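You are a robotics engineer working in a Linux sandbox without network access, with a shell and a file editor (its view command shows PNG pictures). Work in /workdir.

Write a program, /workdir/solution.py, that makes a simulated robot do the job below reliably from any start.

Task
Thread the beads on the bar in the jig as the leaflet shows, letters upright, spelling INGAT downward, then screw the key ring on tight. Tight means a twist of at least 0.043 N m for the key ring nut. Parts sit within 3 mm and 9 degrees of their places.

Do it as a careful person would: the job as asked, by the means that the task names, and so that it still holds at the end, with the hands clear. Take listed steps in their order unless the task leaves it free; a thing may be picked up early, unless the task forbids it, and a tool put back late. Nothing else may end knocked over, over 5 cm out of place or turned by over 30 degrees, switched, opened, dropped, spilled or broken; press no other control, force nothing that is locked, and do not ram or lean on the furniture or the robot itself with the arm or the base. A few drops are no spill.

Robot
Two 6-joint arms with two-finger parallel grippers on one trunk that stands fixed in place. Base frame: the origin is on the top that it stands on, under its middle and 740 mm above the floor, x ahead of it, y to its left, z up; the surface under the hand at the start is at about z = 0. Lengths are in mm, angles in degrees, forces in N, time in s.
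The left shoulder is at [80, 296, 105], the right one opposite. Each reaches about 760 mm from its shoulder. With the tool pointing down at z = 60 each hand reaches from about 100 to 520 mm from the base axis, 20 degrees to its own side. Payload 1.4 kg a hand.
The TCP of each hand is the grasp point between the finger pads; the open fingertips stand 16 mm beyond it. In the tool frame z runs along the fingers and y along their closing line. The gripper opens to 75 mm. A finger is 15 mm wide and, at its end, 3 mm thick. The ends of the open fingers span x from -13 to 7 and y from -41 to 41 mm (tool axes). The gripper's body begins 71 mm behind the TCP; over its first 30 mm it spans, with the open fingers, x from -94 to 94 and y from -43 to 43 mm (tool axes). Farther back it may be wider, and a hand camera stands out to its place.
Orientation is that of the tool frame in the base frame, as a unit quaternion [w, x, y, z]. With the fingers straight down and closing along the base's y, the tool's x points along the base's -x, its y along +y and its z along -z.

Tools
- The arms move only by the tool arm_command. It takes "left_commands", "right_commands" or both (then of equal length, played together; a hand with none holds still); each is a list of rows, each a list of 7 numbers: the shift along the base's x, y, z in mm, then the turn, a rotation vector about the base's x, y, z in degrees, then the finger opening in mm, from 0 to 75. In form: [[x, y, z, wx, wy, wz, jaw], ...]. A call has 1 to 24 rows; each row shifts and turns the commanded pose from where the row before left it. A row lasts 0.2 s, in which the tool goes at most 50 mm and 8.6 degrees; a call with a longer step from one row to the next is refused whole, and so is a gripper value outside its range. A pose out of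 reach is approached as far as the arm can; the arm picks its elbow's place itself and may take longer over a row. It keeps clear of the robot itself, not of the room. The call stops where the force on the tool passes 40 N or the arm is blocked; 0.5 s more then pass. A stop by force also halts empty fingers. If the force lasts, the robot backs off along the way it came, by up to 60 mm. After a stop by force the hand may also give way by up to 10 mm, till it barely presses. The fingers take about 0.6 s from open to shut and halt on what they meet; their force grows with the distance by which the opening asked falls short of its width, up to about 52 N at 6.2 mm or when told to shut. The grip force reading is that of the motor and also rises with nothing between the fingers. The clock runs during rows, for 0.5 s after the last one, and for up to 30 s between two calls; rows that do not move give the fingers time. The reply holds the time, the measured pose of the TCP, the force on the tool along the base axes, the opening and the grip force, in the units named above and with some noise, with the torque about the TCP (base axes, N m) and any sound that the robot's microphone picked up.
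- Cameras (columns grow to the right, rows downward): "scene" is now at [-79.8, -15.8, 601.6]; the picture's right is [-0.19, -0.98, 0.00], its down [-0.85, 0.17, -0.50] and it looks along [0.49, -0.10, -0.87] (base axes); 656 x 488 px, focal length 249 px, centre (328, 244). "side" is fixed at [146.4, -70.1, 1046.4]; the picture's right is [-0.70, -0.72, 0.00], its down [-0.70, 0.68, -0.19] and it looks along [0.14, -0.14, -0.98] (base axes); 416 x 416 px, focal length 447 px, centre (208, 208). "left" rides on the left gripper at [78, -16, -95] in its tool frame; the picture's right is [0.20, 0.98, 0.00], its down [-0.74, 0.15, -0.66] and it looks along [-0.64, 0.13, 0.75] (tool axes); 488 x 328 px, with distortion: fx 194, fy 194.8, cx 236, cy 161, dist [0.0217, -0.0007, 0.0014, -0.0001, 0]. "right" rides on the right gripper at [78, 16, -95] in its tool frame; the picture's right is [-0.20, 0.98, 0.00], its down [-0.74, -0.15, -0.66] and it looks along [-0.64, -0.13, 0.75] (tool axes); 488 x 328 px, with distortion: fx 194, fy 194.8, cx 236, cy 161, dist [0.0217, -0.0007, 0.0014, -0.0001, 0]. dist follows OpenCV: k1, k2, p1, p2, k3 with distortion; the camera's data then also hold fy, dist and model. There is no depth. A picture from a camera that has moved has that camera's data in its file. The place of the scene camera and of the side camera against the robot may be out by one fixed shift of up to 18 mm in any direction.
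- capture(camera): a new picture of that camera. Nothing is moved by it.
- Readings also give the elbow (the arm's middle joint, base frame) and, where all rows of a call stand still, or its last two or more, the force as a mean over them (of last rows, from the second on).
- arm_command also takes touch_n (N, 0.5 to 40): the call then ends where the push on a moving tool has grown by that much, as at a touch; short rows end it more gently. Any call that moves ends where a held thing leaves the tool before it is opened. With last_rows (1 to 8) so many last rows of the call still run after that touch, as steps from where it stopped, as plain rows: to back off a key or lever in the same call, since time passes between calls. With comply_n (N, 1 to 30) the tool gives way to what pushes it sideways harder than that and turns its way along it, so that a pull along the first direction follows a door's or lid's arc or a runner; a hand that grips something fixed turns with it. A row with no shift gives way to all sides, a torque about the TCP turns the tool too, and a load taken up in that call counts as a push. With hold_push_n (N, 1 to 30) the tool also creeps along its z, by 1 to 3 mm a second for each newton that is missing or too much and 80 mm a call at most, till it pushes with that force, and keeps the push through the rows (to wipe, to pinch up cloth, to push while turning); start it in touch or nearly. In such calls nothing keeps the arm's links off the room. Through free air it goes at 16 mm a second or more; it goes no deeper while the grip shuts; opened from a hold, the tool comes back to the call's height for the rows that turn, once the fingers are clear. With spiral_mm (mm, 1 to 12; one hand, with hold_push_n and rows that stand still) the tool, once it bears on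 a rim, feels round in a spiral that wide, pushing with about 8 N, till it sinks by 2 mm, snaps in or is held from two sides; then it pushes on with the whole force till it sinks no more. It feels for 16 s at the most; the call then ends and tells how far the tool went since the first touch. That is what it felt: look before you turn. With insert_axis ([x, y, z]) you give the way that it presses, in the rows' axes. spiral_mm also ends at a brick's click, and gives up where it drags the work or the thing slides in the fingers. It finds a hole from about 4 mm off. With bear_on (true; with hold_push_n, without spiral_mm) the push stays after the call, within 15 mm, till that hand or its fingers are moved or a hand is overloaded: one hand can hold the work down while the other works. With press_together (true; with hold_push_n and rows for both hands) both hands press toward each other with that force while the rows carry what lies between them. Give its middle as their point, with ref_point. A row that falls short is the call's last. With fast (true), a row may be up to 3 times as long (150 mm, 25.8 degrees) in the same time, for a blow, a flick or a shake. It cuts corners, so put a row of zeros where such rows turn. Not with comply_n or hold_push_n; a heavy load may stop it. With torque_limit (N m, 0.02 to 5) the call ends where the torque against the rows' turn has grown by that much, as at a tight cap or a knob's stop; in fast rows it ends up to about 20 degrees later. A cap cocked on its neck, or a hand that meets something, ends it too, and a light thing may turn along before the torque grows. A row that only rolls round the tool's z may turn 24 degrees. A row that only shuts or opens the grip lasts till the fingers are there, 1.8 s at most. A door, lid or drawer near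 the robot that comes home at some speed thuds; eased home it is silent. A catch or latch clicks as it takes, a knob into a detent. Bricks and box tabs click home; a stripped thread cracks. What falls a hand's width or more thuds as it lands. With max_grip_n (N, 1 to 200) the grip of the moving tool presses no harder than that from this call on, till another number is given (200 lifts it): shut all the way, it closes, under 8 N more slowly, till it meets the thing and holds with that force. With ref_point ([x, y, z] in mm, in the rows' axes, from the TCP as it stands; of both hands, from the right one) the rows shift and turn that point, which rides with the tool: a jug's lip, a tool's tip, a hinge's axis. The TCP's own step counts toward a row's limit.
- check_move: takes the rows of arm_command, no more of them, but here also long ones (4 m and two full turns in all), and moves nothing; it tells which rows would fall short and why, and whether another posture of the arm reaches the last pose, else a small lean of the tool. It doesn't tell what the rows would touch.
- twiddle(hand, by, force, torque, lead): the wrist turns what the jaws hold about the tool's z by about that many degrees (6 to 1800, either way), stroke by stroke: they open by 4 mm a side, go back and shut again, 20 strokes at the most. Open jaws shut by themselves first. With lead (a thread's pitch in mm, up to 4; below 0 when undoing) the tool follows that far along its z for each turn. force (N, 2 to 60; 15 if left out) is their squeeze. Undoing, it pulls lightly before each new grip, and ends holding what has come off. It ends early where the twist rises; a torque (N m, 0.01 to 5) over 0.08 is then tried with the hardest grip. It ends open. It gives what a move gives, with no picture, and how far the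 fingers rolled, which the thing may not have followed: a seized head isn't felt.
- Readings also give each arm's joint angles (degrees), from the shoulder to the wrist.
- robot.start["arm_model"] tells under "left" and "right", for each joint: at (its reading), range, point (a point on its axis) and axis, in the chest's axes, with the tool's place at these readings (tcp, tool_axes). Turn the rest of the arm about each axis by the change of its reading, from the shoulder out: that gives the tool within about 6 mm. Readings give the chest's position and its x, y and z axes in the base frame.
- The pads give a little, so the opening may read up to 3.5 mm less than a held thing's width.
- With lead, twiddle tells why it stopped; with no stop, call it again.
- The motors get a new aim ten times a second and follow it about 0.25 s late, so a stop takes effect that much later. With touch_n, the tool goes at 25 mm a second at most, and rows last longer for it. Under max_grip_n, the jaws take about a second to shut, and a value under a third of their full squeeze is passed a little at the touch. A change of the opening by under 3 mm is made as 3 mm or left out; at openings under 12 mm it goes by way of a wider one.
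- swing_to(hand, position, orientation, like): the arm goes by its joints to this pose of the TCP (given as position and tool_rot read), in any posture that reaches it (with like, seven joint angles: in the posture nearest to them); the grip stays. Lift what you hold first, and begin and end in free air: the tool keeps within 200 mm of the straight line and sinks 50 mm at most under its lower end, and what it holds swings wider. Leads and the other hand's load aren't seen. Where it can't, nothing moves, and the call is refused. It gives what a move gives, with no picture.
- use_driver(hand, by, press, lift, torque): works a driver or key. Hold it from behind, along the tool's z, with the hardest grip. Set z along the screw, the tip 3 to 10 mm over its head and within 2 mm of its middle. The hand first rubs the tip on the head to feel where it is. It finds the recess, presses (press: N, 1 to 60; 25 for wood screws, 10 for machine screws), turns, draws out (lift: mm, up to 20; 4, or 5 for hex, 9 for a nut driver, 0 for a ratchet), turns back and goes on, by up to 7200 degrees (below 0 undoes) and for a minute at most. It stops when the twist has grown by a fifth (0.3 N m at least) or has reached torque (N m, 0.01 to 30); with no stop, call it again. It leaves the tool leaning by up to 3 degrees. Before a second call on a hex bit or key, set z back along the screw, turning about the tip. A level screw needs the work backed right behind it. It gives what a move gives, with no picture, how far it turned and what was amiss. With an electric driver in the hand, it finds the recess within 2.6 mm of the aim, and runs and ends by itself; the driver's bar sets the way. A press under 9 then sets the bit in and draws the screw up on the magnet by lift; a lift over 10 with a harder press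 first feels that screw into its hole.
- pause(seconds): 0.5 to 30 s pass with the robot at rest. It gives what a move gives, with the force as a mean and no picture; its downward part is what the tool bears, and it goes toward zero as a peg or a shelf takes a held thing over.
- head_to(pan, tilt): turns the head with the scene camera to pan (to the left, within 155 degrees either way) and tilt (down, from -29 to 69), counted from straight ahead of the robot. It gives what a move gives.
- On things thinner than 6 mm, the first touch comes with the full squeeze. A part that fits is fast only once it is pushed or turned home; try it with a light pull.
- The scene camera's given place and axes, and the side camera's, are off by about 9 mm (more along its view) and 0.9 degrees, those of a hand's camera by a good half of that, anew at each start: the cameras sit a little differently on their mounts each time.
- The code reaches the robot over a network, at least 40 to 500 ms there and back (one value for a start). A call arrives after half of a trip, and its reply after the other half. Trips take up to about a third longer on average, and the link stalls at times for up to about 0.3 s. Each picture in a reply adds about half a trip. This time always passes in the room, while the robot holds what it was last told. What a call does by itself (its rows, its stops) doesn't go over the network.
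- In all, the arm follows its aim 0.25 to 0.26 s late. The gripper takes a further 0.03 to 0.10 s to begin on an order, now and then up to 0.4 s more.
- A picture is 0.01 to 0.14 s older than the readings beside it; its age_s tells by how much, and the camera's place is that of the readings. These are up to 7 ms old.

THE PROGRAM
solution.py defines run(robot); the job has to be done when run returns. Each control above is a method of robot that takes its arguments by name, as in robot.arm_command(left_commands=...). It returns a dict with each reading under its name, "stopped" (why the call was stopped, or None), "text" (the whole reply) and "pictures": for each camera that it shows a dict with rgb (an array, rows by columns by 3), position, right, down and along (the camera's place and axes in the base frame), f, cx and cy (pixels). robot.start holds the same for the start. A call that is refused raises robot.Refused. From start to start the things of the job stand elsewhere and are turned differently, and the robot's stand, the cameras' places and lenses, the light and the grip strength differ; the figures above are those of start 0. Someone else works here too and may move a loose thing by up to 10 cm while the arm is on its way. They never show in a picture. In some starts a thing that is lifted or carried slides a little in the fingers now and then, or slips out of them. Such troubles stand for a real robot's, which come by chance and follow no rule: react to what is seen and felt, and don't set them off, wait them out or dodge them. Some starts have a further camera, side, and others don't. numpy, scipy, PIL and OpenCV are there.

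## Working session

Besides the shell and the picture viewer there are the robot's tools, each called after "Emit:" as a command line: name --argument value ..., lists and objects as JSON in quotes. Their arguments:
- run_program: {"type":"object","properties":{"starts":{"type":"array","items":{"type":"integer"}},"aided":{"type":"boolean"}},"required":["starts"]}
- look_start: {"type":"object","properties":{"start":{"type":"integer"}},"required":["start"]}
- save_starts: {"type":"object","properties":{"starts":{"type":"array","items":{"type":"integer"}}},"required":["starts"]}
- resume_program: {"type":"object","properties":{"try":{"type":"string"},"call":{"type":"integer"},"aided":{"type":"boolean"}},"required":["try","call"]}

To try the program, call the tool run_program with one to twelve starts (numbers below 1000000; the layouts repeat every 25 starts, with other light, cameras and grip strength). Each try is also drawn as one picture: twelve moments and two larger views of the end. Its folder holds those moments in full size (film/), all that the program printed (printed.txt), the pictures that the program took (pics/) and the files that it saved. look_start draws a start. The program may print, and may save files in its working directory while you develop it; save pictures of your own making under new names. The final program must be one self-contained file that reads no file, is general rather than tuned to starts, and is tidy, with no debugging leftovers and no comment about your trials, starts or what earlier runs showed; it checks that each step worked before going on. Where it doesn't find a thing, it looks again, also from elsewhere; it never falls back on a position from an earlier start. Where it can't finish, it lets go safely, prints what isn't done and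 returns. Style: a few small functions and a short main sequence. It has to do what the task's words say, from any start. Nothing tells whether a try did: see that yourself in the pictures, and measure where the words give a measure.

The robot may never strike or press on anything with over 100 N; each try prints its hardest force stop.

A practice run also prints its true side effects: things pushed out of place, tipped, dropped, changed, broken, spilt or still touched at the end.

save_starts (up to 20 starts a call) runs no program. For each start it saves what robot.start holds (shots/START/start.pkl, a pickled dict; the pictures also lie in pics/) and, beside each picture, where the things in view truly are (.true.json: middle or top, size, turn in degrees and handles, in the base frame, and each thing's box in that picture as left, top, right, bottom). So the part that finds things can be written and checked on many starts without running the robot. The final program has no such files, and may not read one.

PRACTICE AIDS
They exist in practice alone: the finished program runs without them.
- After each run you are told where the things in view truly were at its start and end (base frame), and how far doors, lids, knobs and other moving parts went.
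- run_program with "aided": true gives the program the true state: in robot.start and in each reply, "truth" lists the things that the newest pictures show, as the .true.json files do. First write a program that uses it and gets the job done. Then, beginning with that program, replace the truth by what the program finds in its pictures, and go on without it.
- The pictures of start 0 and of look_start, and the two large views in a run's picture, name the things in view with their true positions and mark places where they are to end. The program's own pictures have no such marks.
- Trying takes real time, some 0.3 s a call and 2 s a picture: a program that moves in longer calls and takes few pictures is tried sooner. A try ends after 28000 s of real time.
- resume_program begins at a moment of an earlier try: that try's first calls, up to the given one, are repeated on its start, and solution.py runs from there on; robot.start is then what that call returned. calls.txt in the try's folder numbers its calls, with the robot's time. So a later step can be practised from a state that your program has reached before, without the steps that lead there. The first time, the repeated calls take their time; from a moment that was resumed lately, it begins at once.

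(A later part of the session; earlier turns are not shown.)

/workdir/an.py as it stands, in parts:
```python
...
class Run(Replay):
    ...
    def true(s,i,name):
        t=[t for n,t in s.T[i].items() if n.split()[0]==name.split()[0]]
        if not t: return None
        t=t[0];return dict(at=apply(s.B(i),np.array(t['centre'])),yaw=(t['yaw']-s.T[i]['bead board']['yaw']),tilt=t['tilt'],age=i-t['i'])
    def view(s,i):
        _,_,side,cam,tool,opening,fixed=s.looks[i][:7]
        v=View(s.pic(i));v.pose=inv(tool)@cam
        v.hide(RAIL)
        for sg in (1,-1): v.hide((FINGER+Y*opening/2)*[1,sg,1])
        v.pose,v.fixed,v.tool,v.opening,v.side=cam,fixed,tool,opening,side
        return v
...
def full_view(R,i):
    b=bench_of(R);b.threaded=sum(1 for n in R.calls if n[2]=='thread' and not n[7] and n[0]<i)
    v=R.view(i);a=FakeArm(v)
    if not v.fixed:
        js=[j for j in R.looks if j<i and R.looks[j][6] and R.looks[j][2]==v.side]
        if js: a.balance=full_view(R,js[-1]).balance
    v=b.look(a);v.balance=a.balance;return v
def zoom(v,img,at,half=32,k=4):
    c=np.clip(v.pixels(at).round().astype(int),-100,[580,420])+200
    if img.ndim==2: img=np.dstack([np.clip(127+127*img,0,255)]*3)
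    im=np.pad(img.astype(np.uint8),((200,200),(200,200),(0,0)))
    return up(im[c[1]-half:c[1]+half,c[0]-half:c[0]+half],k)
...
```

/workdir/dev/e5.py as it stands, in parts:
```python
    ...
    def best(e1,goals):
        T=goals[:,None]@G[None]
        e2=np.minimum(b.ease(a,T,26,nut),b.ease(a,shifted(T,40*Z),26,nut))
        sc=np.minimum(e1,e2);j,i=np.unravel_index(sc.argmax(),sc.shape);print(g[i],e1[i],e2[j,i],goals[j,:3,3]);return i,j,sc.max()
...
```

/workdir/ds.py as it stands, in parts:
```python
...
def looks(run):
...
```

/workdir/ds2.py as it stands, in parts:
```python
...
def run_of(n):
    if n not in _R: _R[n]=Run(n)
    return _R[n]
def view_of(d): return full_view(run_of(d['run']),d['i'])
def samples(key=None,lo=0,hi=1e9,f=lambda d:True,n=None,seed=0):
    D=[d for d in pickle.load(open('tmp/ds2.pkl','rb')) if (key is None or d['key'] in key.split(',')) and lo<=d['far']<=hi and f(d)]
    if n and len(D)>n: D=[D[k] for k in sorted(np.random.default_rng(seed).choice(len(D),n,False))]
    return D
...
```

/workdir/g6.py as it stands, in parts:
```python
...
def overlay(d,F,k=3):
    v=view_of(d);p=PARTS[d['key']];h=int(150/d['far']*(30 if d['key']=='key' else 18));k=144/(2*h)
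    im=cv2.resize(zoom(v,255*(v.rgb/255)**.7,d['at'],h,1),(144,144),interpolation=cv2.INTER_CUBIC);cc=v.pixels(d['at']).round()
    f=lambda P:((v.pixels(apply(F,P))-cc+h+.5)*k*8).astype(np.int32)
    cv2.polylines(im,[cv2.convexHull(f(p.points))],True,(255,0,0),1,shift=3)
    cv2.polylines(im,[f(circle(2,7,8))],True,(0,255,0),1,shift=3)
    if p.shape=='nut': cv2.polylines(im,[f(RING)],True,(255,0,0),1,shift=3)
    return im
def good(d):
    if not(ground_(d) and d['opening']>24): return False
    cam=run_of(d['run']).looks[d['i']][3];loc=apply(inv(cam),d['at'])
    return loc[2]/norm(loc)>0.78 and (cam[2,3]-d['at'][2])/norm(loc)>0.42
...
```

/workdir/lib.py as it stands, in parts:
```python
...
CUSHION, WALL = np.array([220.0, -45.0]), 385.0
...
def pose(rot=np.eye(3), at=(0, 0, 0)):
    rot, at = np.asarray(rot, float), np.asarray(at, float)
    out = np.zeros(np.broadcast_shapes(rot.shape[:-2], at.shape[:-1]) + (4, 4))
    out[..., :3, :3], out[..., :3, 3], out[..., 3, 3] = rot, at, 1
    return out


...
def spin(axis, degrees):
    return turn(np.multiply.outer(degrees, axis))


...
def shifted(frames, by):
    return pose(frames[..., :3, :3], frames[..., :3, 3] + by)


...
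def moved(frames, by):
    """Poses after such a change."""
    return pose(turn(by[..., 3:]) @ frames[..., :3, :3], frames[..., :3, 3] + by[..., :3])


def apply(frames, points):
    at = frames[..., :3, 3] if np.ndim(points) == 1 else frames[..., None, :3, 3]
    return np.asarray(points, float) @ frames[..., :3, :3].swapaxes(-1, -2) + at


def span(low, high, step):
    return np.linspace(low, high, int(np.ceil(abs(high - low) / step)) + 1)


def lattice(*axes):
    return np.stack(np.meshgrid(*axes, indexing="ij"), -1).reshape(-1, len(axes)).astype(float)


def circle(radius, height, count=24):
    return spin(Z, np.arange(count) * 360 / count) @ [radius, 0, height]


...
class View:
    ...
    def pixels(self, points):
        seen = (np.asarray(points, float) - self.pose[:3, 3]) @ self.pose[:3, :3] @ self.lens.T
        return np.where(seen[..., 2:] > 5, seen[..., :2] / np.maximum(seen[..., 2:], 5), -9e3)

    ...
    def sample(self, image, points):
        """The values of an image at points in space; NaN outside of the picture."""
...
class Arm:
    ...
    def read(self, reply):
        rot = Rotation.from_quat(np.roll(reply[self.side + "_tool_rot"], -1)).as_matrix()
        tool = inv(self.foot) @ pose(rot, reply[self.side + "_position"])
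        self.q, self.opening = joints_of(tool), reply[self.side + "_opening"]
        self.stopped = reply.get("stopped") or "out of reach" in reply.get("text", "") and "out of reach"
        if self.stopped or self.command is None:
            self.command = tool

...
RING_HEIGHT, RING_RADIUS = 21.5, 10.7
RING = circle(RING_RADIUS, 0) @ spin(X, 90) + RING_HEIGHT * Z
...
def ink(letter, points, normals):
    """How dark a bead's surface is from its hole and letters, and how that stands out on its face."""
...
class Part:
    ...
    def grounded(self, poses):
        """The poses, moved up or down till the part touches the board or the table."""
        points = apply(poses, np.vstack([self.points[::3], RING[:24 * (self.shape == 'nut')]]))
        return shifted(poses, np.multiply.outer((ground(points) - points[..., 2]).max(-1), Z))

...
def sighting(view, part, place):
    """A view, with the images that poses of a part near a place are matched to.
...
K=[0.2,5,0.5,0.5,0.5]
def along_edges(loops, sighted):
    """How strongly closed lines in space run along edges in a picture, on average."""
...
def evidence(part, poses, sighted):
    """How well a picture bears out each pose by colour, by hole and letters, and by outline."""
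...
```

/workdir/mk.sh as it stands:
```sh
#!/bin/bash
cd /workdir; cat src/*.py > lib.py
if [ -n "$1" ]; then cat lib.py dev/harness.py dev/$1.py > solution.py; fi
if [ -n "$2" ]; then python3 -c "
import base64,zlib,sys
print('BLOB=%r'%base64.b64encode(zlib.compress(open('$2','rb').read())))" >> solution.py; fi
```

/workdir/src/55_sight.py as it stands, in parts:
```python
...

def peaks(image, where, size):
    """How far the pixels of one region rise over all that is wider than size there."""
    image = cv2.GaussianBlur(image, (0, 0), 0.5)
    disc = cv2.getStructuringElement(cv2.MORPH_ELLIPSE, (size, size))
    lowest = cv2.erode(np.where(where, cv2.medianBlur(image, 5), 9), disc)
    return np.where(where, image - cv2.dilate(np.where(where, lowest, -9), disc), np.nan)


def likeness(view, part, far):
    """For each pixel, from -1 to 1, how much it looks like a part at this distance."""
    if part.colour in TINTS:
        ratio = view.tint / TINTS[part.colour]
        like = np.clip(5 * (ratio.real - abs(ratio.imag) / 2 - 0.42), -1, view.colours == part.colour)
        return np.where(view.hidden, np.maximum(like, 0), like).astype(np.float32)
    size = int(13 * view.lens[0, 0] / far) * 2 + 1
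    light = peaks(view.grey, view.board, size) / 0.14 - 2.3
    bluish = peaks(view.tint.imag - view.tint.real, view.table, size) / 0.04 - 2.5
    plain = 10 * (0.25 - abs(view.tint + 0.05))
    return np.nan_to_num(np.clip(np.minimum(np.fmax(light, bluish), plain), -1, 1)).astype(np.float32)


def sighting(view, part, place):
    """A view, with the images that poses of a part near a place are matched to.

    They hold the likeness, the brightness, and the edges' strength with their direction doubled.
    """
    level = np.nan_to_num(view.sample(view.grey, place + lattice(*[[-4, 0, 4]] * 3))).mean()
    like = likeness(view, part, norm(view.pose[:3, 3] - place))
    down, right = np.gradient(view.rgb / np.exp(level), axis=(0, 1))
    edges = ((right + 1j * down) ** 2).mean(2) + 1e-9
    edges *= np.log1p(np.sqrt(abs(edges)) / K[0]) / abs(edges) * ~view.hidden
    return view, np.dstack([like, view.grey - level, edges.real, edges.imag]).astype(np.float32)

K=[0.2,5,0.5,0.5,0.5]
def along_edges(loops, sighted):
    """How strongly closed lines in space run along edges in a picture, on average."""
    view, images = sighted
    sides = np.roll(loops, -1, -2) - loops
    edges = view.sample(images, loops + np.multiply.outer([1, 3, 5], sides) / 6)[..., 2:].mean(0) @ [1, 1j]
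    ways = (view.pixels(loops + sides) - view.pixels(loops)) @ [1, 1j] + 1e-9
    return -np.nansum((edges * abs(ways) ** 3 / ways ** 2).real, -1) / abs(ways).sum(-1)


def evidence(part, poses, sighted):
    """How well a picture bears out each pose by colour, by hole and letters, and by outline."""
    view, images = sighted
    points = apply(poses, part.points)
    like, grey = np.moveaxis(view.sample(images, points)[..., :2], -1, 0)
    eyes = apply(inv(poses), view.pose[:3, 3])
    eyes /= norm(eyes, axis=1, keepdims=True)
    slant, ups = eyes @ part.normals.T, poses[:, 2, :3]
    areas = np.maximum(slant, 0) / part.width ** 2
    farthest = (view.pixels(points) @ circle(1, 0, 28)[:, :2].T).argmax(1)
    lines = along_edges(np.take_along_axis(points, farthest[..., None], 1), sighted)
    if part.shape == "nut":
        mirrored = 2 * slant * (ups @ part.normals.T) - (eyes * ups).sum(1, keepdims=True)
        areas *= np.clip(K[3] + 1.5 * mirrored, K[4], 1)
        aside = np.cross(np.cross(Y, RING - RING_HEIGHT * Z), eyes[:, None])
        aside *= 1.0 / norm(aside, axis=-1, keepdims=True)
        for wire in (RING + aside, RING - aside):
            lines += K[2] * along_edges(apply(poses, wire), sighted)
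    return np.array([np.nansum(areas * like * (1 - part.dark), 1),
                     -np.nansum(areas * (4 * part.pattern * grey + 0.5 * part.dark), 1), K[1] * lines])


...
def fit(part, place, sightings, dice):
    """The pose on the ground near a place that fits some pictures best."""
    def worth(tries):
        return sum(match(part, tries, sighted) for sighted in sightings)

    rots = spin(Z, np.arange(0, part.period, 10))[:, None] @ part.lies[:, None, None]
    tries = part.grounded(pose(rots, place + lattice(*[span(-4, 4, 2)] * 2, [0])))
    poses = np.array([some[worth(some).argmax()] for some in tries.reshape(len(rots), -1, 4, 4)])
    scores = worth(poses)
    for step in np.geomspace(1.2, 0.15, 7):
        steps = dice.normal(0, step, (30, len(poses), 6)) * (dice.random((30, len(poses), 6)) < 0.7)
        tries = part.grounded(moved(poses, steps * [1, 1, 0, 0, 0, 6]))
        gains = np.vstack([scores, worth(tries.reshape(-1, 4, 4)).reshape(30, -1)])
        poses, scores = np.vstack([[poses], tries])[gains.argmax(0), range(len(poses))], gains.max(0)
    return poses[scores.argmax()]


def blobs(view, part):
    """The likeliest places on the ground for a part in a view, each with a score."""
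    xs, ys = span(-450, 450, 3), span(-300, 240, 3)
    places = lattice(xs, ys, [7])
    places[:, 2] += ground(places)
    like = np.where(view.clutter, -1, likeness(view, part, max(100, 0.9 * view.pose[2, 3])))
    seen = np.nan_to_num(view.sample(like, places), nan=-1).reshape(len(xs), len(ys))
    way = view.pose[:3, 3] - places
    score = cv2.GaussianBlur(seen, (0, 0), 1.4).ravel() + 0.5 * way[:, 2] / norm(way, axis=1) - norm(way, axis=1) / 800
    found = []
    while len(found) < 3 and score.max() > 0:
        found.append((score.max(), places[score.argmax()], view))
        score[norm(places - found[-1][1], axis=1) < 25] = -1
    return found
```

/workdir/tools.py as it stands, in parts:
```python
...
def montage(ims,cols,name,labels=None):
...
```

View /workdir/tmp/m.png

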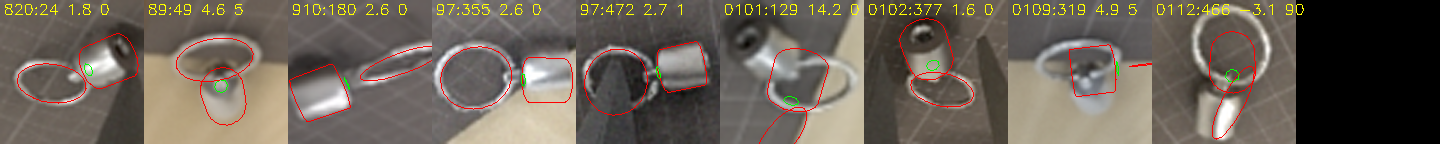

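```bash
cd /workdir && cat > g9.py <<'EOF'
from g6 import *
D=[d for d in samples('key',0,220,good) if d['tilt']<10]
p=PARTS['key'];K[:]=[0.2,2,0.7,1,0.2];np.set_printoptions(precision=2,linewidth=200)
for d in D:
    v=view_of(d);F=pose(spin(Z,d['yaw']),[*d['at'][:2],15]);s=sighting(v,p,F[:3,3]);w=(d['at']-v.pose[:3,3]);el=np.degrees(np.arcsin(-w[2]/norm(w)));w[2]=0;w/=norm(w)
    t=span(-4,4,0.25);T=shifted(F,np.outer(t,w));out=[]
    k=K[2];K[2]=0;e0=evidence(p,T,s);K[2]=k;e=evidence(p,T,s)
    top=along_edges(apply(T,circle(6.6,5.5)),s)
    print(d['run'][9:],d['i'],f"el {el:.0f} ringangle {abs(w@F[:3,1]):.1f} like {t[e[0].argmax()]:.1f} pat {t[e[1].argmax()]:.1f} body {t[e0[2].argmax()]:.1f} ({e0[2].max():.1f}) ring {t[(e-e0)[2].argmax()]:.1f} ({(e-e0)[2].max():.1f}) top {t[top.argmax()]:.1f} ({top.max():.2f}) all {t[e.sum(0).argmax()]:.1f} +top {t[(e.sum(0)+2*top).argmax()]:.1f}")
EOF
python3 g9.py
```

```text
10 410 el 40 ringangle 0.3 like 1.0 pat -0.8 body 3.8 (0.4) ring 4.0 (0.9) top 0.2 (0.25) all 4.0 +top 3.8
10 412 el 44 ringangle 0.1 like 0.8 pat -1.0 body 0.5 (0.3) ring 4.0 (0.8) top -0.2 (0.42) all 0.2 +top 0.0
10 414 el 43 ringangle 0.0 like 1.5 pat 1.5 body 1.0 (0.4) ring -1.2 (0.5) top 0.2 (0.42) all 1.2 +top 0.5
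10 416 el 32 ringangle 0.0 like 3.8 pat 3.8 body 1.5 (0.4) ring -4.0 (0.9) top 0.2 (0.27) all 1.5 +top 1.0
10 429 el 42 ringangle 1.0 like 2.8 pat 2.0 body -0.5 (0.6) ring 0.0 (1.3) top -0.2 (0.43) all 0.0 +top 0.0
10 431 el 66 ringangle 1.0 like 0.8 pat 4.0 body 4.0 (0.1) ring 0.2 (2.0) top -4.0 (0.16) all 0.2 +top 0.2
10 433 el 65 ringangle 1.0 like 0.5 pat 4.0 body -2.0 (0.2) ring 0.2 (1.8) top -1.5 (0.18) all 0.2 +top 0.2
10 440 el 50 ringangle 0.8 like 0.2 pat -1.0 body 0.0 (0.4) ring 0.5 (1.4) top 0.0 (0.31) all 0.2 +top 0.2
10 444 el 59 ringangle 1.0 like -0.2 pat -1.8 body -1.0 (0.3) ring 0.5 (1.9) top -3.2 (0.26) all 0.2 +top 0.2
10 446 el 40 ringangle 1.0 like 2.2 pat 2.5 body -0.2 (0.6) ring 0.5 (1.6) top -0.5 (0.41) all 0.2 +top 0.0
10 450 el 38 ringangle 0.2 like 1.8 pat 3.0 body 1.8 (0.6) ring -0.2 (1.3) top 1.0 (0.58) all 1.8 +top 1.2
10 473 el 70 ringangle 0.0 like -0.8 pat -2.0 body 3.5 (0.4) ring 4.0 (1.4) top -4.0 (0.19) all -0.5 +top -0.5
101 361 el 40 ringangle 0.5 like 2.0 pat 2.0 body 0.8 (0.5) ring -1.8 (1.4) top 0.0 (0.48) all -1.8 +top 0.0
101 363 el 43 ringangle 0.2 like 0.0 pat 2.0 body 1.0 (0.3) ring -3.0 (1.1) top -1.0 (0.43) all -1.2 +top -1.0
101 365 el 33 ringangle 0.1 like 1.5 pat 3.5 body 1.5 (0.3) ring -3.2 (1.1) top 2.5 (0.19) all 1.5 +top 2.5
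102 415 el 45 ringangle 0.3 like 0.2 pat 0.8 body -0.8 (0.3) ring -0.8 (1.7) top -0.5 (0.29) all -0.8 +top -0.8
102 417 el 41 ringangle 0.2 like 0.2 pat 2.0 body -0.5 (0.5) ring -0.8 (1.5) top 0.0 (0.50) all -0.8 +top -0.2
102 419 el 29 ringangle 0.2 like 1.8 pat 3.5 body 3.2 (0.4) ring 1.8 (1.1) top 3.2 (0.18) all 3.2 +top 3.2
108 366 el 41 ringangle 0.6 like 1.2 pat 2.0 body -0.8 (0.5) ring -1.5 (1.5) top 0.0 (0.38) all -1.0 +top -0.8
108 368 el 41 ringangle 0.2 like 1.0 pat 2.5 body 0.8 (0.4) ring -1.0 (1.2) top 0.2 (0.45) all 0.2 +top 0.2
108 370 el 29 ringangle 0.2 like 2.2 pat -0.8 body 2.8 (0.4) ring -3.8 (1.0) top 2.8 (0.16) all 2.8 +top 2.8
109 341 el 37 ringangle 0.2 like 2.2 pat -0.2 body 2.8 (0.6) ring 2.0 (1.1) top -0.2 (0.47) all 2.2 +top 0.0
109 343 el 44 ringangle 0.2 like 1.5 pat 1.5 body -1.8 (0.5) ring -0.5 (1.2) top 0.0 (0.54) all 0.5 +top 0.0
109 345 el 33 ringangle 0.2 like 1.8 pat 2.0 body 1.8 (0.5) ring -1.2 (1.1) top 0.5 (0.22) all 1.5 +top 0.8
112 522 el 39 ringangle 0.8 like 2.5 pat 2.8 body -0.5 (0.5) ring 0.8 (1.4) top 0.0 (0.44) all 0.5 +top 0.2
112 524 el 41 ringangle 0.4 like 1.5 pat 2.2 body -1.0 (0.5) ring 1.5 (1.6) top -1.0 (0.43) all 1.8 +top -0.5
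112 526 el 32 ringangle 0.4 like 3.5 pat 4.0 body 2.2 (0.4) ring 3.2 (1.0) top 0.5 (0.30) all 2.5 +top 0.5
114 484 el 39 ringangle 1.0 like 3.8 pat 3.8 body 0.5 (0.6) ring 0.8 (1.6) top 0.0 (0.40) all 0.8 +top 0.5
114 486 el 44 ringangle 0.1 like 1.0 pat 0.8 body 1.0 (0.5) ring 3.8 (0.8) top -0.5 (0.36) all 1.2 +top 0.5
114 488 el 35 ringangle 0.1 like 4.0 pat 4.0 body 2.0 (0.5) ring 4.0 (0.9) top 0.2 (0.30) all 4.0 +top 3.5
115 419 el 42 ringangle 0.1 like 0.0 pat 1.2 body -0.8 (0.5) ring -1.0 (1.2) top -1.0 (0.46) all -0.8 +top -1.0
115 421 el 42 ringangle 0.1 like 0.2 pat 1.0 body 0.5 (0.4) ring -2.0 (1.2) top -0.8 (0.44) all -1.8 +top -0.8
115 423 el 32 ringangle 0.1 like 1.5 pat 3.2 body 1.0 (0.6) ring 0.2 (1.1) top -0.5 (0.35) all 0.8 +top -0.2
```

```bash
cd /workdir && sed -i 's/np.arange(0, part.period, 10)/np.arange(0, 360, 10)/' src/55_sight.py && sed -i '/self.period/d' src/50_parts.py && ./mk.sh && export OMP_NUM_THREADS=1 OPENBLAS_NUM_THREADS=1; time python3 g6.py "red purple,blue,green,yellow,pink white" 0 200 60 "[[0.2,0,0.5,1,0.2],[0.2,1,0.5,1,0.2],[0.2,2,0.5,1,0.2]]"
```

```text
red [0.2, 0, 0.5, 1, 0.2] up 49 far -0.16±0.63 side 0.23±0.54 >1.5:1 tilt>12:4 yaw±2.4 supp [0.51, 0.86, 0.91]
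red [0.2, 0, 0.5, 1, 0.2] ly 11 far -0.06±0.83 side 0.11±0.28 >1.5:2 tilt>12:2 yaw±0.0 supp [0.77, 0.78, 0.85]
red [0.2, 1, 0.5, 1, 0.2] up 49 far -0.05±0.59 side 0.24±0.64 >1.5:1 tilt>12:3 yaw±3.2 supp [0.74, 1.29, 1.4]
red [0.2, 1, 0.5, 1, 0.2] ly 11 far 0.10±1.12 side 0.14±0.50 >1.5:2 tilt>12:2 yaw±0.0 supp [1.19, 1.19, 1.3]
red [0.2, 2, 0.5, 1, 0.2] up 49 far 0.03±0.57 side 0.23±0.69 >1.5:1 tilt>12:3 yaw±3.3 supp [0.97, 1.68, 1.91]
red [0.2, 2, 0.5, 1, 0.2] ly 11 far 0.10±0.87 side 0.21±0.69 >1.5:2 tilt>12:3 yaw±0.0 supp [1.52, 1.62, 1.83]
purple [0.2, 0, 0.5, 1, 0.2] up 53 far -0.09±0.48 side 0.19±0.58 >1.5:2 tilt>12:4 yaw±2.0 supp [1.04, 1.37, 1.46]
purple [0.2, 0, 0.5, 1, 0.2] ly 7 far 0.34±0.35 side -0.28±0.69 >1.5:0 tilt>12:1 yaw±0.0 supp [0.93, 0.98, 1.22]
purple [0.2, 1, 0.5, 1, 0.2] up 53 far 0.09±0.38 side 0.25±0.43 >1.5:1 tilt>12:7 yaw±1.7 supp [1.5, 1.82, 2.14]
purple [0.2, 1, 0.5, 1, 0.2] ly 7 far 0.31±0.33 side -0.26±0.29 >1.5:0 tilt>12:0 yaw±0.0 supp [1.46, 1.6, 1.8]
purple [0.2, 2, 0.5, 1, 0.2] up 53 far 0.11±0.38 side 0.27±0.47 >1.5:0 tilt>12:5 yaw±1.5 supp [1.95, 2.27, 2.84]
purple [0.2, 2, 0.5, 1, 0.2] ly 7 far 0.32±0.42 side -0.25±0.30 >1.5:0 tilt>12:1 yaw±0.0 supp [2.01, 2.11, 2.33]
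white [0.2, 0, 0.5, 1, 0.2] up 49 far 0.16±0.43 side 0.38±0.49 >1.5:5 tilt>12:2 yaw±0.0 supp [0.06, 0.63, 0.75]
white [0.2, 0, 0.5, 1, 0.2] ly 11 far 0.44±0.46 side 0.25±0.49 >1.5:0 tilt>12:0 yaw±0.0 supp [0.26, 0.28, 0.69]
white [0.2, 1, 0.5, 1, 0.2] up 49 far 0.34±0.44 side 0.39±0.42 >1.5:1 tilt>12:1 yaw±0.0 supp [0.33, 1.28, 1.55]
white [0.2, 1, 0.5, 1, 0.2] ly 11 far 0.45±0.96 side 0.10±0.17 >1.5:2 tilt>12:0 yaw±0.0 supp [0.58, 0.65, 1.14]
white [0.2, 2, 0.5, 1, 0.2] up 49 far 0.36±0.42 side 0.35±0.40 >1.5:1 tilt>12:1 yaw±0.0 supp [0.72, 1.92, 2.34]
white [0.2, 2, 0.5, 1, 0.2] ly 11 far 0.39±0.60 side 0.08±0.15 >1.5:2 tilt>12:2 yaw±0.0 supp [0.92, 1.01, 1.72]
real	3m19.869s
user	5m0.212s
sys	1m1.925s
```

View /workdir/tmp/m.png

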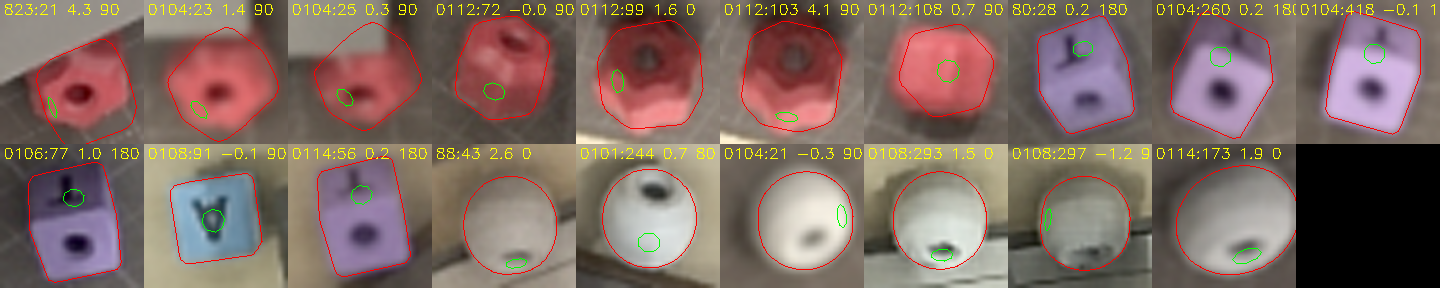

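```bash
cd /workdir && python3 - <<'EOF'
s=open('src/55_sight.py').read()
s=s.replace('''    like = likeness(view, part, norm(view.pose[:3, 3] - place))
''','''    far = norm(view.pose[:3, 3] - place)
    disc = cv2.getStructuringElement(cv2.MORPH_ELLIPSE, (int(K[5] * view.lens[0, 0] / far) * 2 + 1,) * 2)
    marks = np.minimum(cv2.morphologyEx(view.grey, cv2.MORPH_BLACKHAT, disc), K[6])
''').replace("np.dstack([like, view.grey - level, edges.real","np.dstack([likeness(view, part, far), marks, edges.real").replace("They hold the likeness, the brightness,","They hold the likeness, the dark marks,")
s=s.replace("like, grey = np.moveaxis","like, marks = np.moveaxis").replace("-np.nansum(areas * (4 * part.pattern * grey + 0.5 * part.dark), 1)","K[7] * np.nansum(areas * (part.pattern * marks - K[8] * part.dark), 1)")
s=s.replace("K=[0.2,5,0.5,0.5,0.5]","K=[0.2,1.5,0.7,1,0.2,4,0.8,12,0.05]")
open('src/55_sight.py','w').write(s)
EOF
./mk.sh; cat > g10.py <<'EOF'
# class margins: best pose of each lie is cached, then parameters are varied
from g6 import *
def poses_of(d):
    v=view_of(d);p=PARTS[d['key']];rng=np.random.default_rng(d['i']);s=sighting(v,p,d['at']);L=p.lies;out=[]
    for j in range(len(L)):
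        p.lies=L[j:j+1];out.append(fit(p,d['at']+rng.normal(0,1,3)*[1,1,0],[s],rng))
    p.lies=L;out=np.array(out);t=d['tilt']
    tilts=np.degrees(np.arccos(np.clip(out[:,2,2],-1,1)));ok=np.minimum(abs(tilts-t),abs(180-tilts-t) if p.reversible else 999)<20
    w=d['at']-v.pose[:3,3];el=np.degrees(np.arcsin(-w[2]/norm(w)))
    sc=[]
    for k in Ks:
        K[:]=k;s=sighting(v,p,d['at']);e=evidence(p,out,s);sc.append(e[:,ok].T[e.sum(0)[ok].argmax()]-e[:,~ok].T[e.sum(0)[~ok].argmax()] if ok.any() else np.zeros(3))
    K[:]=Ks[0]
    return el,np.array(sc),out[e.sum(0).argmax()]
Ks=eval(sys.argv[1]);K[:]=Ks[0];bad=[]
for key in sys.argv[2].split():
    D=samples(key,0,190,lambda d:good(d) and d['tilt']==0,int(sys.argv[3]))+samples(key,0,190,lambda d:good(d) and d['tilt']>0,int(sys.argv[3])//2)
    with Pool(2) as P: O=P.map(poses_of,D,chunksize=4)
    S=np.array([o[1] for o in O])
    for j,k in enumerate(Ks): print(key,k[5:],len(D),'wrong',(S[:,j].sum(1)<0).sum(),'margin',np.percentile(S[:,j].sum(1),[0,5,20,50]).round(2).tolist(),'parts',np.percentile(S[:,j],10,axis=0).round(2).tolist())
    for d,o in zip(D,O):
        if o[1][-1].sum()<0: bad.append((overlay(d,o[2]),f"{d['run'][2:3]+d['run'][9:]}:{d['i']} {o[1][-1].sum():.2f} {d['tilt']}"))
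if bad: montage([b[0] for b in bad[:50]],10,'m',[b[1] for b in bad[:50]])
EOF
export OMP_NUM_THREADS=1 OPENBLAS_NUM_THREADS=1; time python3 g10.py "[[0.2,1.5,0.7,1,0.2,4,0.8,12,0.05],[0.2,1.5,0.7,1,0.2,4,0.4,20,0.05],[0.2,1.5,0.7,1,0.2,3,0.8,20,0.02],[0.2,1.5,0.7,1,0.2,4,0.8,20,0.05]]" "red purple blue,green yellow,pink white" 40
```

```text
red [4, 0.8, 12, 0.05] 59 wrong 5 margin [-0.07, -0.0, 0.14, 0.25] parts [-0.07, 0.03, -0.02]
red [4, 0.4, 20, 0.05] 59 wrong 5 margin [-0.08, -0.01, 0.15, 0.21] parts [-0.07, 0.05, -0.02]
red [3, 0.8, 20, 0.02] 59 wrong 2 margin [-0.08, 0.03, 0.18, 0.39] parts [-0.07, 0.02, -0.02]
red [4, 0.8, 20, 0.05] 59 wrong 2 margin [-0.08, 0.07, 0.17, 0.39] parts [-0.07, 0.05, -0.02]
purple [4, 0.8, 12, 0.05] 60 wrong 7 margin [-0.03, -0.0, 0.03, 0.09] parts [-0.05, 0.02, -0.02]
purple [4, 0.4, 20, 0.05] 60 wrong 7 margin [-0.05, -0.01, 0.03, 0.1] parts [-0.05, 0.01, -0.02]
purple [3, 0.8, 20, 0.02] 60 wrong 2 margin [-0.02, 0.0, 0.07, 0.15] parts [-0.05, 0.05, -0.02]
purple [4, 0.8, 20, 0.05] 60 wrong 4 margin [-0.03, -0.0, 0.06, 0.15] parts [-0.05, 0.04, -0.02]
blue,green [4, 0.8, 12, 0.05] 54 wrong 3 margin [-0.01, -0.0, 0.02, 0.08] parts [-0.03, 0.0, -0.03]
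blue,green [4, 0.4, 20, 0.05] 54 wrong 3 margin [-0.01, -0.0, 0.02, 0.1] parts [-0.03, 0.0, -0.03]
blue,green [3, 0.8, 20, 0.02] 54 wrong 3 margin [-0.02, -0.0, 0.04, 0.14] parts [-0.03, 0.0, -0.03]
blue,green [4, 0.8, 20, 0.05] 54 wrong 3 margin [-0.03, -0.0, 0.04, 0.14] parts [-0.03, 0.01, -0.03]
yellow,pink [4, 0.8, 12, 0.05] 40 wrong 0 margin [0.14, 0.2, 0.22, 0.27] parts [0.01, 0.17, -0.02]
yellow,pink [4, 0.4, 20, 0.05] 40 wrong 0 margin [0.15, 0.16, 0.18, 0.22] parts [0.01, 0.13, -0.02]
yellow,pink [3, 0.8, 20, 0.02] 40 wrong 0 margin [0.25, 0.3, 0.37, 0.47] parts [0.01, 0.31, -0.02]
yellow,pink [4, 0.8, 20, 0.05] 40 wrong 0 margin [0.25, 0.33, 0.35, 0.44] parts [0.01, 0.29, -0.02]
white [4, 0.8, 12, 0.05] 53 wrong 1 margin [-0.0, 0.07, 0.13, 0.23] parts [-0.01, 0.12, -0.04]
white [4, 0.4, 20, 0.05] 53 wrong 1 margin [-0.0, 0.08, 0.12, 0.19] parts [-0.01, 0.12, -0.04]
white [3, 0.8, 20, 0.02] 53 wrong 0 margin [0.01, 0.11, 0.22, 0.34] parts [-0.01, 0.2, -0.04]
white [4, 0.8, 20, 0.05] 53 wrong 0 margin [0.01, 0.11, 0.23, 0.36] parts [-0.01, 0.21, -0.04]
real	2m45.212s
user	4m25.371s
sys	0m41.745s
```

View /workdir/tmp/m.png

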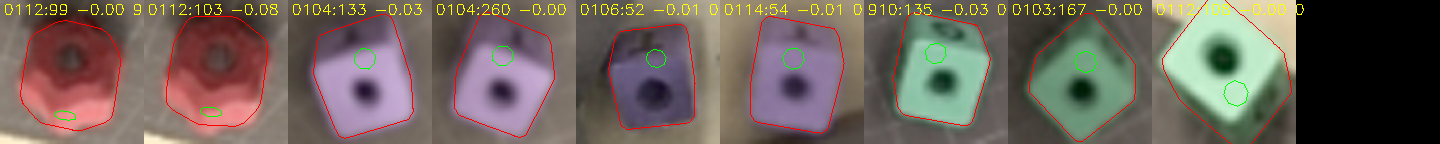

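```bash
cd /workdir && python3 - <<'EOF'
s=open('g10.py').read()
s=s.replace("    D=samples(key,0,190,lambda d:good(d) and d['tilt']==0","    elev=lambda d:(run_of(d['run']).looks[d['i']][3][2,3]-d['at'][2])/d['far']<0.77\n    D=samples(key,0,190,lambda d:good(d) and elev(d) and d['tilt']==0").replace("lambda d:good(d) and d['tilt']>0","lambda d:good(d) and elev(d) and d['tilt']>0").replace("if o[1][-1].sum()<0:","if o[1][-1].sum()<0.08:")
open('g10.py','w').write(s)
EOF
export OMP_NUM_THREADS=1 OPENBLAS_NUM_THREADS=1; time python3 g10.py "[[0.2,1.5,0.7,1,0.2,3,0.8,20,0.03],[0.2,1.5,0.7,1,0.2,3.5,0.8,20,0.03]]" "purple blue green red" 30
```

```text
purple [3, 0.8, 20, 0.03] 34 wrong 0 margin [0.04, 0.08, 0.12, 0.16] parts [-0.01, 0.12, -0.03]
purple [3.5, 0.8, 20, 0.03] 34 wrong 0 margin [0.01, 0.06, 0.12, 0.16] parts [-0.01, 0.1, -0.03]
blue [3, 0.8, 20, 0.03] 28 wrong 0 margin [0.06, 0.1, 0.21, 0.28] parts [-0.01, 0.2, -0.04]
blue [3.5, 0.8, 20, 0.03] 28 wrong 0 margin [0.03, 0.11, 0.21, 0.28] parts [-0.01, 0.2, -0.04]
green [3, 0.8, 20, 0.03] 25 wrong 0 margin [0.0, 0.01, 0.03, 0.07] parts [-0.01, 0.02, -0.01]
green [3.5, 0.8, 20, 0.03] 25 wrong 0 margin [0.0, 0.01, 0.03, 0.06] parts [-0.01, 0.02, -0.01]
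red [3, 0.8, 20, 0.03] 37 wrong 3 margin [-0.08, -0.02, 0.18, 0.4] parts [-0.06, 0.17, -0.04]
red [3.5, 0.8, 20, 0.03] 37 wrong 3 margin [-0.08, -0.02, 0.19, 0.4] parts [-0.06, 0.18, -0.04]
real	1m45.553s
user	2m31.386s
sys	0m24.492s
```

View /workdir/tmp/m.png

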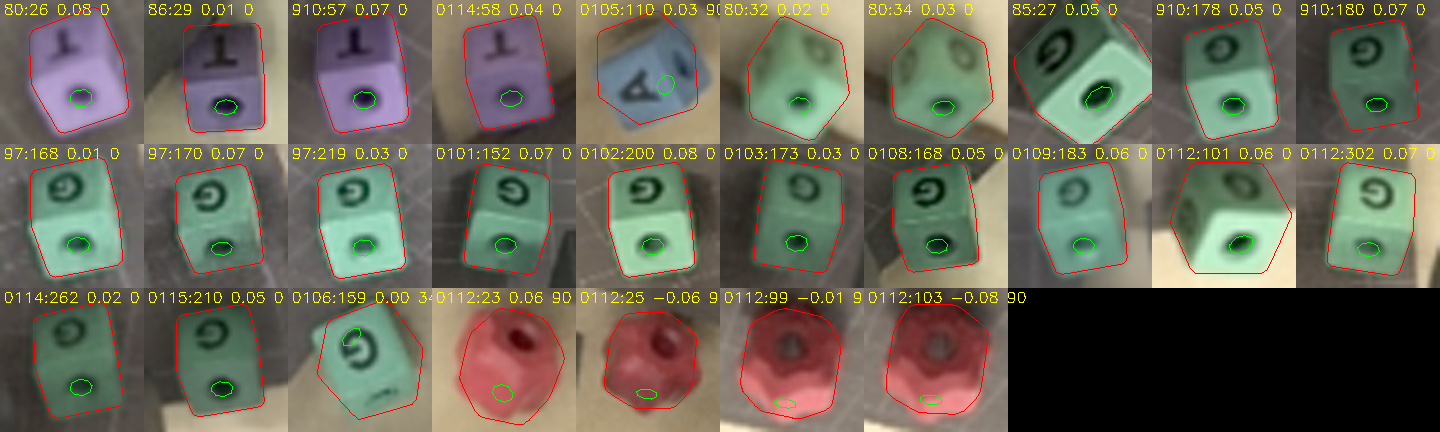

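```bash
cd /workdir && cat > g11.py <<'EOF'
from g6 import *
K[:]=[0.2,1.5,0.7,1,0.2,3,0.8,20,0.03]
def face(d):
    v=view_of(d);p=PARTS[d['key']];s=sighting(v,p,d['at']);L=p.lies;p.lies=L[:1];F=fit(p,d['at'],[s],np.random.default_rng(0));p.lies=L
    e=apply(inv(F),v.pose[:3,3]);k=np.argmax([e[0],e[1],-e[0],-e[1]]);G=F@pose(spin(Z,90*k));g=lattice(span(7,-7,.1),span(-7,7,.1))
    im=v.sample(v.grey,apply(G,np.c_[7+0*g[:,0],g[:,1],g[:,0]])).reshape(141,141);return im-np.median(im[20:-20,20:-20])
a=[];b=[];store={}
for key in ('purple','blue','green','yellow','pink'):
    D=samples(key,0,160,lambda d:good(d) and d['tilt']==0 and (run_of(d['run']).looks[d['i']][3][2,3]-d['at'][2])/d['far']<0.72,24)
    with Pool(2) as P: m=np.mean(P.map(face,D),0)
    store[key]=m;a.append(up(np.dstack([np.clip(200+m*250,0,255)]*3).astype(np.uint8),2))
    g=lattice(span(7,-7,.1),span(-7,7,.1));pts=np.c_[7+0*g[:,0],g[:,1],g[:,0]];dk,_=ink(SPEC[key][2],pts,np.tile(X,(len(pts),1)))
    b.append(up(np.dstack([200-180*dk.reshape(141,141)]*3).astype(np.uint8),2))
pickle.dump(store,open('tmp/letters.pkl','wb'));montage(a+b,5,'m')
EOF
export OMP_NUM_THREADS=1 OPENBLAS_NUM_THREADS=1; python3 g11.py; python3 -c "import cv2;print(cv2.__version__)"
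```

```text
4.12.0/workdir/g11.py:11: RuntimeWarning: invalid value encountered in cast
  store[key]=m;a.append(up(np.dstack([np.clip(200+m*250,0,255)]*3).astype(np.uint8),2))
```

View /workdir/tmp/m.png

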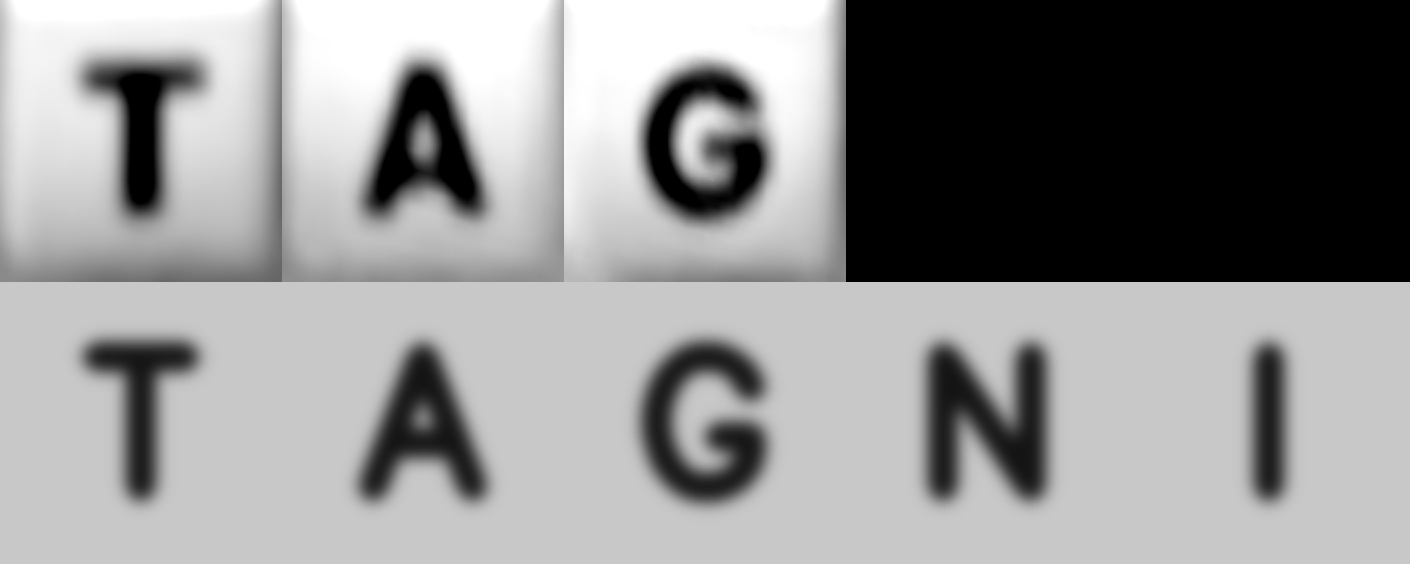

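```bash
cd /workdir && python3 - <<'EOF'
s=open('src/55_sight.py').read()
a=s.index('def sighting(');b=s.index('def blobs(')
s=s[:a]+'''def sighting(view, part, place):
    """A view, with the images that poses of a part near a place are matched to.

    They hold the likeness, the dark marks, and the edges' strength with their direction doubled.
    """
    far = norm(view.pose[:3, 3] - place)
    marks = cv2.morphologyEx(view.grey, cv2.MORPH_BLACKHAT, disc(3 * view.lens[0, 0] / far))
    level = np.nan_to_num(view.sample(view.grey, place + lattice(*[[-4, 0, 4]] * 3))).mean()
    down, right = np.gradient(view.rgb / np.exp(level), axis=(0, 1))
    edges = ((right + 1j * down) ** 2).mean(2) + 1e-9
    edges *= np.log1p(5 * np.sqrt(abs(edges))) / abs(edges) * ~view.hidden
    return view, np.float32(np.dstack([likeness(view, part, far), np.minimum(marks, 0.8), edges.real, edges.imag]))


def along_edges(loops, sighted):
    """How strongly closed lines in space run along edges in a picture, on average."""
    view, images = sighted
    sides = np.roll(loops, -1, -2) - loops
    edges = view.sample(images, loops + np.multiply.outer([1, 3, 5], sides) / 6)[..., 2:].mean(0) @ [1, 1j]
    ways = (view.pixels(loops + sides) - view.pixels(loops)) @ [1, 1j] + 1e-9
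    return -np.nansum((edges * abs(ways) ** 3 / ways ** 2).real, -1) / abs(ways).sum(-1)


def evidence(part, poses, sighted):
    """How well a picture bears out each pose: by colour, by hole and letters, by outline and by ring."""
    view, images = sighted
    points = apply(poses, part.points)
    like, marks = np.moveaxis(view.sample(images, points)[..., :2], -1, 0)
    eyes = apply(inv(poses), view.pose[:3, 3])
    eyes /= norm(eyes, axis=1, keepdims=True)
    slant, ups = eyes @ part.normals.T, poses[:, 2, :3]
    areas, ring = np.maximum(slant, 0) / part.width ** 2, np.zeros(len(poses))
    if part.shape == "nut":
        mirrored = 2 * slant * (ups @ part.normals.T) - (eyes * ups).sum(1, keepdims=True)
        areas *= np.clip(1 + 1.5 * mirrored, 0.2, 1)
        aside = np.cross(np.cross(Y, RING - RING_HEIGHT * Z), eyes[:, None])
        aside /= norm(aside, axis=-1, keepdims=True)
        ring = sum(along_edges(apply(poses, RING + side * aside), sighted) for side in (1, -1))
    farthest = (view.pixels(points) @ circle(1, 0, 28)[:, :2].T).argmax(1)
    return np.array([np.nansum(areas * like * (1 - part.dark), 1),
                     20 * np.nansum(areas * (part.pattern * marks - 0.03 * part.dark), 1),
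                     1.5 * along_edges(np.take_along_axis(points, farthest[..., None], 1), sighted), 1.2 * ring])


def support(part, found, sighted):
    return evidence(part, found[None], sighted).sum()


def fit(part, place, sightings, dice):
    """The pose on the ground near a place that fits some pictures best."""
    def worth(tries):
        return sum(evidence(part, tries, sighted).sum(0) for sighted in sightings)

    rots = spin(Z, np.arange(0, 360, 10))[:, None] @ part.lies[:, None, None]
    tries = part.grounded(pose(rots, place + lattice(*[span(-4, 4, 2)] * 2, [0])))
    poses = np.array([some[worth(some).argmax()] for some in tries.reshape(len(rots), -1, 4, 4)])
    scores = worth(poses)
    for step in np.geomspace(1.2, 0.15, 7):
        steps = dice.normal(0, step, (30, len(poses), 6)) * (dice.random((30, len(poses), 6)) < 0.7)
        tries = part.grounded(moved(poses, steps * [1, 1, 0, 0, 0, 6]))
        gains = np.vstack([scores, worth(tries.reshape(-1, 4, 4)).reshape(30, -1)])
        poses, scores = np.vstack([[poses], tries])[gains.argmax(0), range(len(poses))], gains.max(0)
    return poses[scores.argmax()]


'''+s[b:]
s=s.replace('''def peaks(image, where, size):
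    """How far the pixels of one region rise over all that is wider than size there."""
    image = cv2.GaussianBlur(image, (0, 0), 0.5)
    disc = cv2.getStructuringElement(cv2.MORPH_ELLIPSE, (size, size))
    lowest = cv2.erode(np.where(where, cv2.medianBlur(image, 5), 9), disc)
    return np.where(where, image - cv2.dilate(np.where(where, lowest, -9), disc), np.nan)
''','''def disc(radius):
    return cv2.getStructuringElement(cv2.MORPH_ELLIPSE, (2 * int(radius) + 1,) * 2)


def peaks(image, where, size):
    """How far the pixels of one region rise over all that is larger than a disc of that size there."""
    image = cv2.GaussianBlur(image, (0, 0), 0.5)
    lowest = cv2.erode(np.where(where, cv2.medianBlur(image, 5), 9), disc(size))
    return np.where(where, image - cv2.dilate(np.where(where, lowest, -9), disc(size)), np.nan)
''').replace("size = int(13 * view.lens[0, 0] / far) * 2 + 1","size = 13 * view.lens[0, 0] / far")
open('src/55_sight.py','w').write(s)
EOF
./mk.sh; cat > g12.py <<'EOF'
from g6 import *
def job(a):
    run,i=a;R=run_of(run);v=full_view(R,i);out=[];rng=np.random.default_rng(i)
    tw,tk=R.true(i,'white'),R.true(i,'key')
    for sc,pl,_ in blobs(v,PARTS['white']):
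        lab='other'
        if tw and norm((tw['at']-pl)[:2])<10: lab='white'
        elif tk and norm((tk['at']-pl)[:2])<26: lab='nut'
        elif norm(pl[:2]-CUSHION)<16: lab='cushion'
        r=dict(run=run,i=i,lab=lab,sc=sc,pl=pl,far=norm(pl-v.pose[:3,3]))
        for k in('white','key'):
            p=PARTS[k];s=sighting(v,p,pl);F=fit(p,pl,[s],rng);r[k]=evidence(p,F[None],s)[:,0];t=R.true(i,k)
            r[k+'e']=norm((apply(F,12.3*Z*(k=='key'))-t['at'])[:2]) if t else 99;r[k+'F']=F
        r['im']=cv2.resize(zoom(v,255*(v.rgb/255)**.7,pl,max(8,int(30*150/r['far'])),1),(100,100),interpolation=cv2.INTER_CUBIC)
        out.append(r)
    return out
if __name__=='__main__':
    J=[]
    for run in sorted(glob.glob('runs/018_*')+glob.glob('runs/020_*')):
        R=run_of(run[5:]);ls=[i for i,L in R.looks.items() if L[6] and L[5]>24 and 'bead board' in R.T[i]]
        J+=[(run[5:],i) for i in ls[1:10:2]+ls[10::12]]
    print(len(J))
    with Pool(2) as P: O=sum(P.map(job,J,chunksize=3),[])
    pickle.dump(O,open('tmp/g12.pkl','wb'))
EOF
export OMP_NUM_THREADS=1 OPENBLAS_NUM_THREADS=1; time python3 g12.py
```

```text
182
real	5m41.926s
user	8m52.627s
sys	2m9.716s
```

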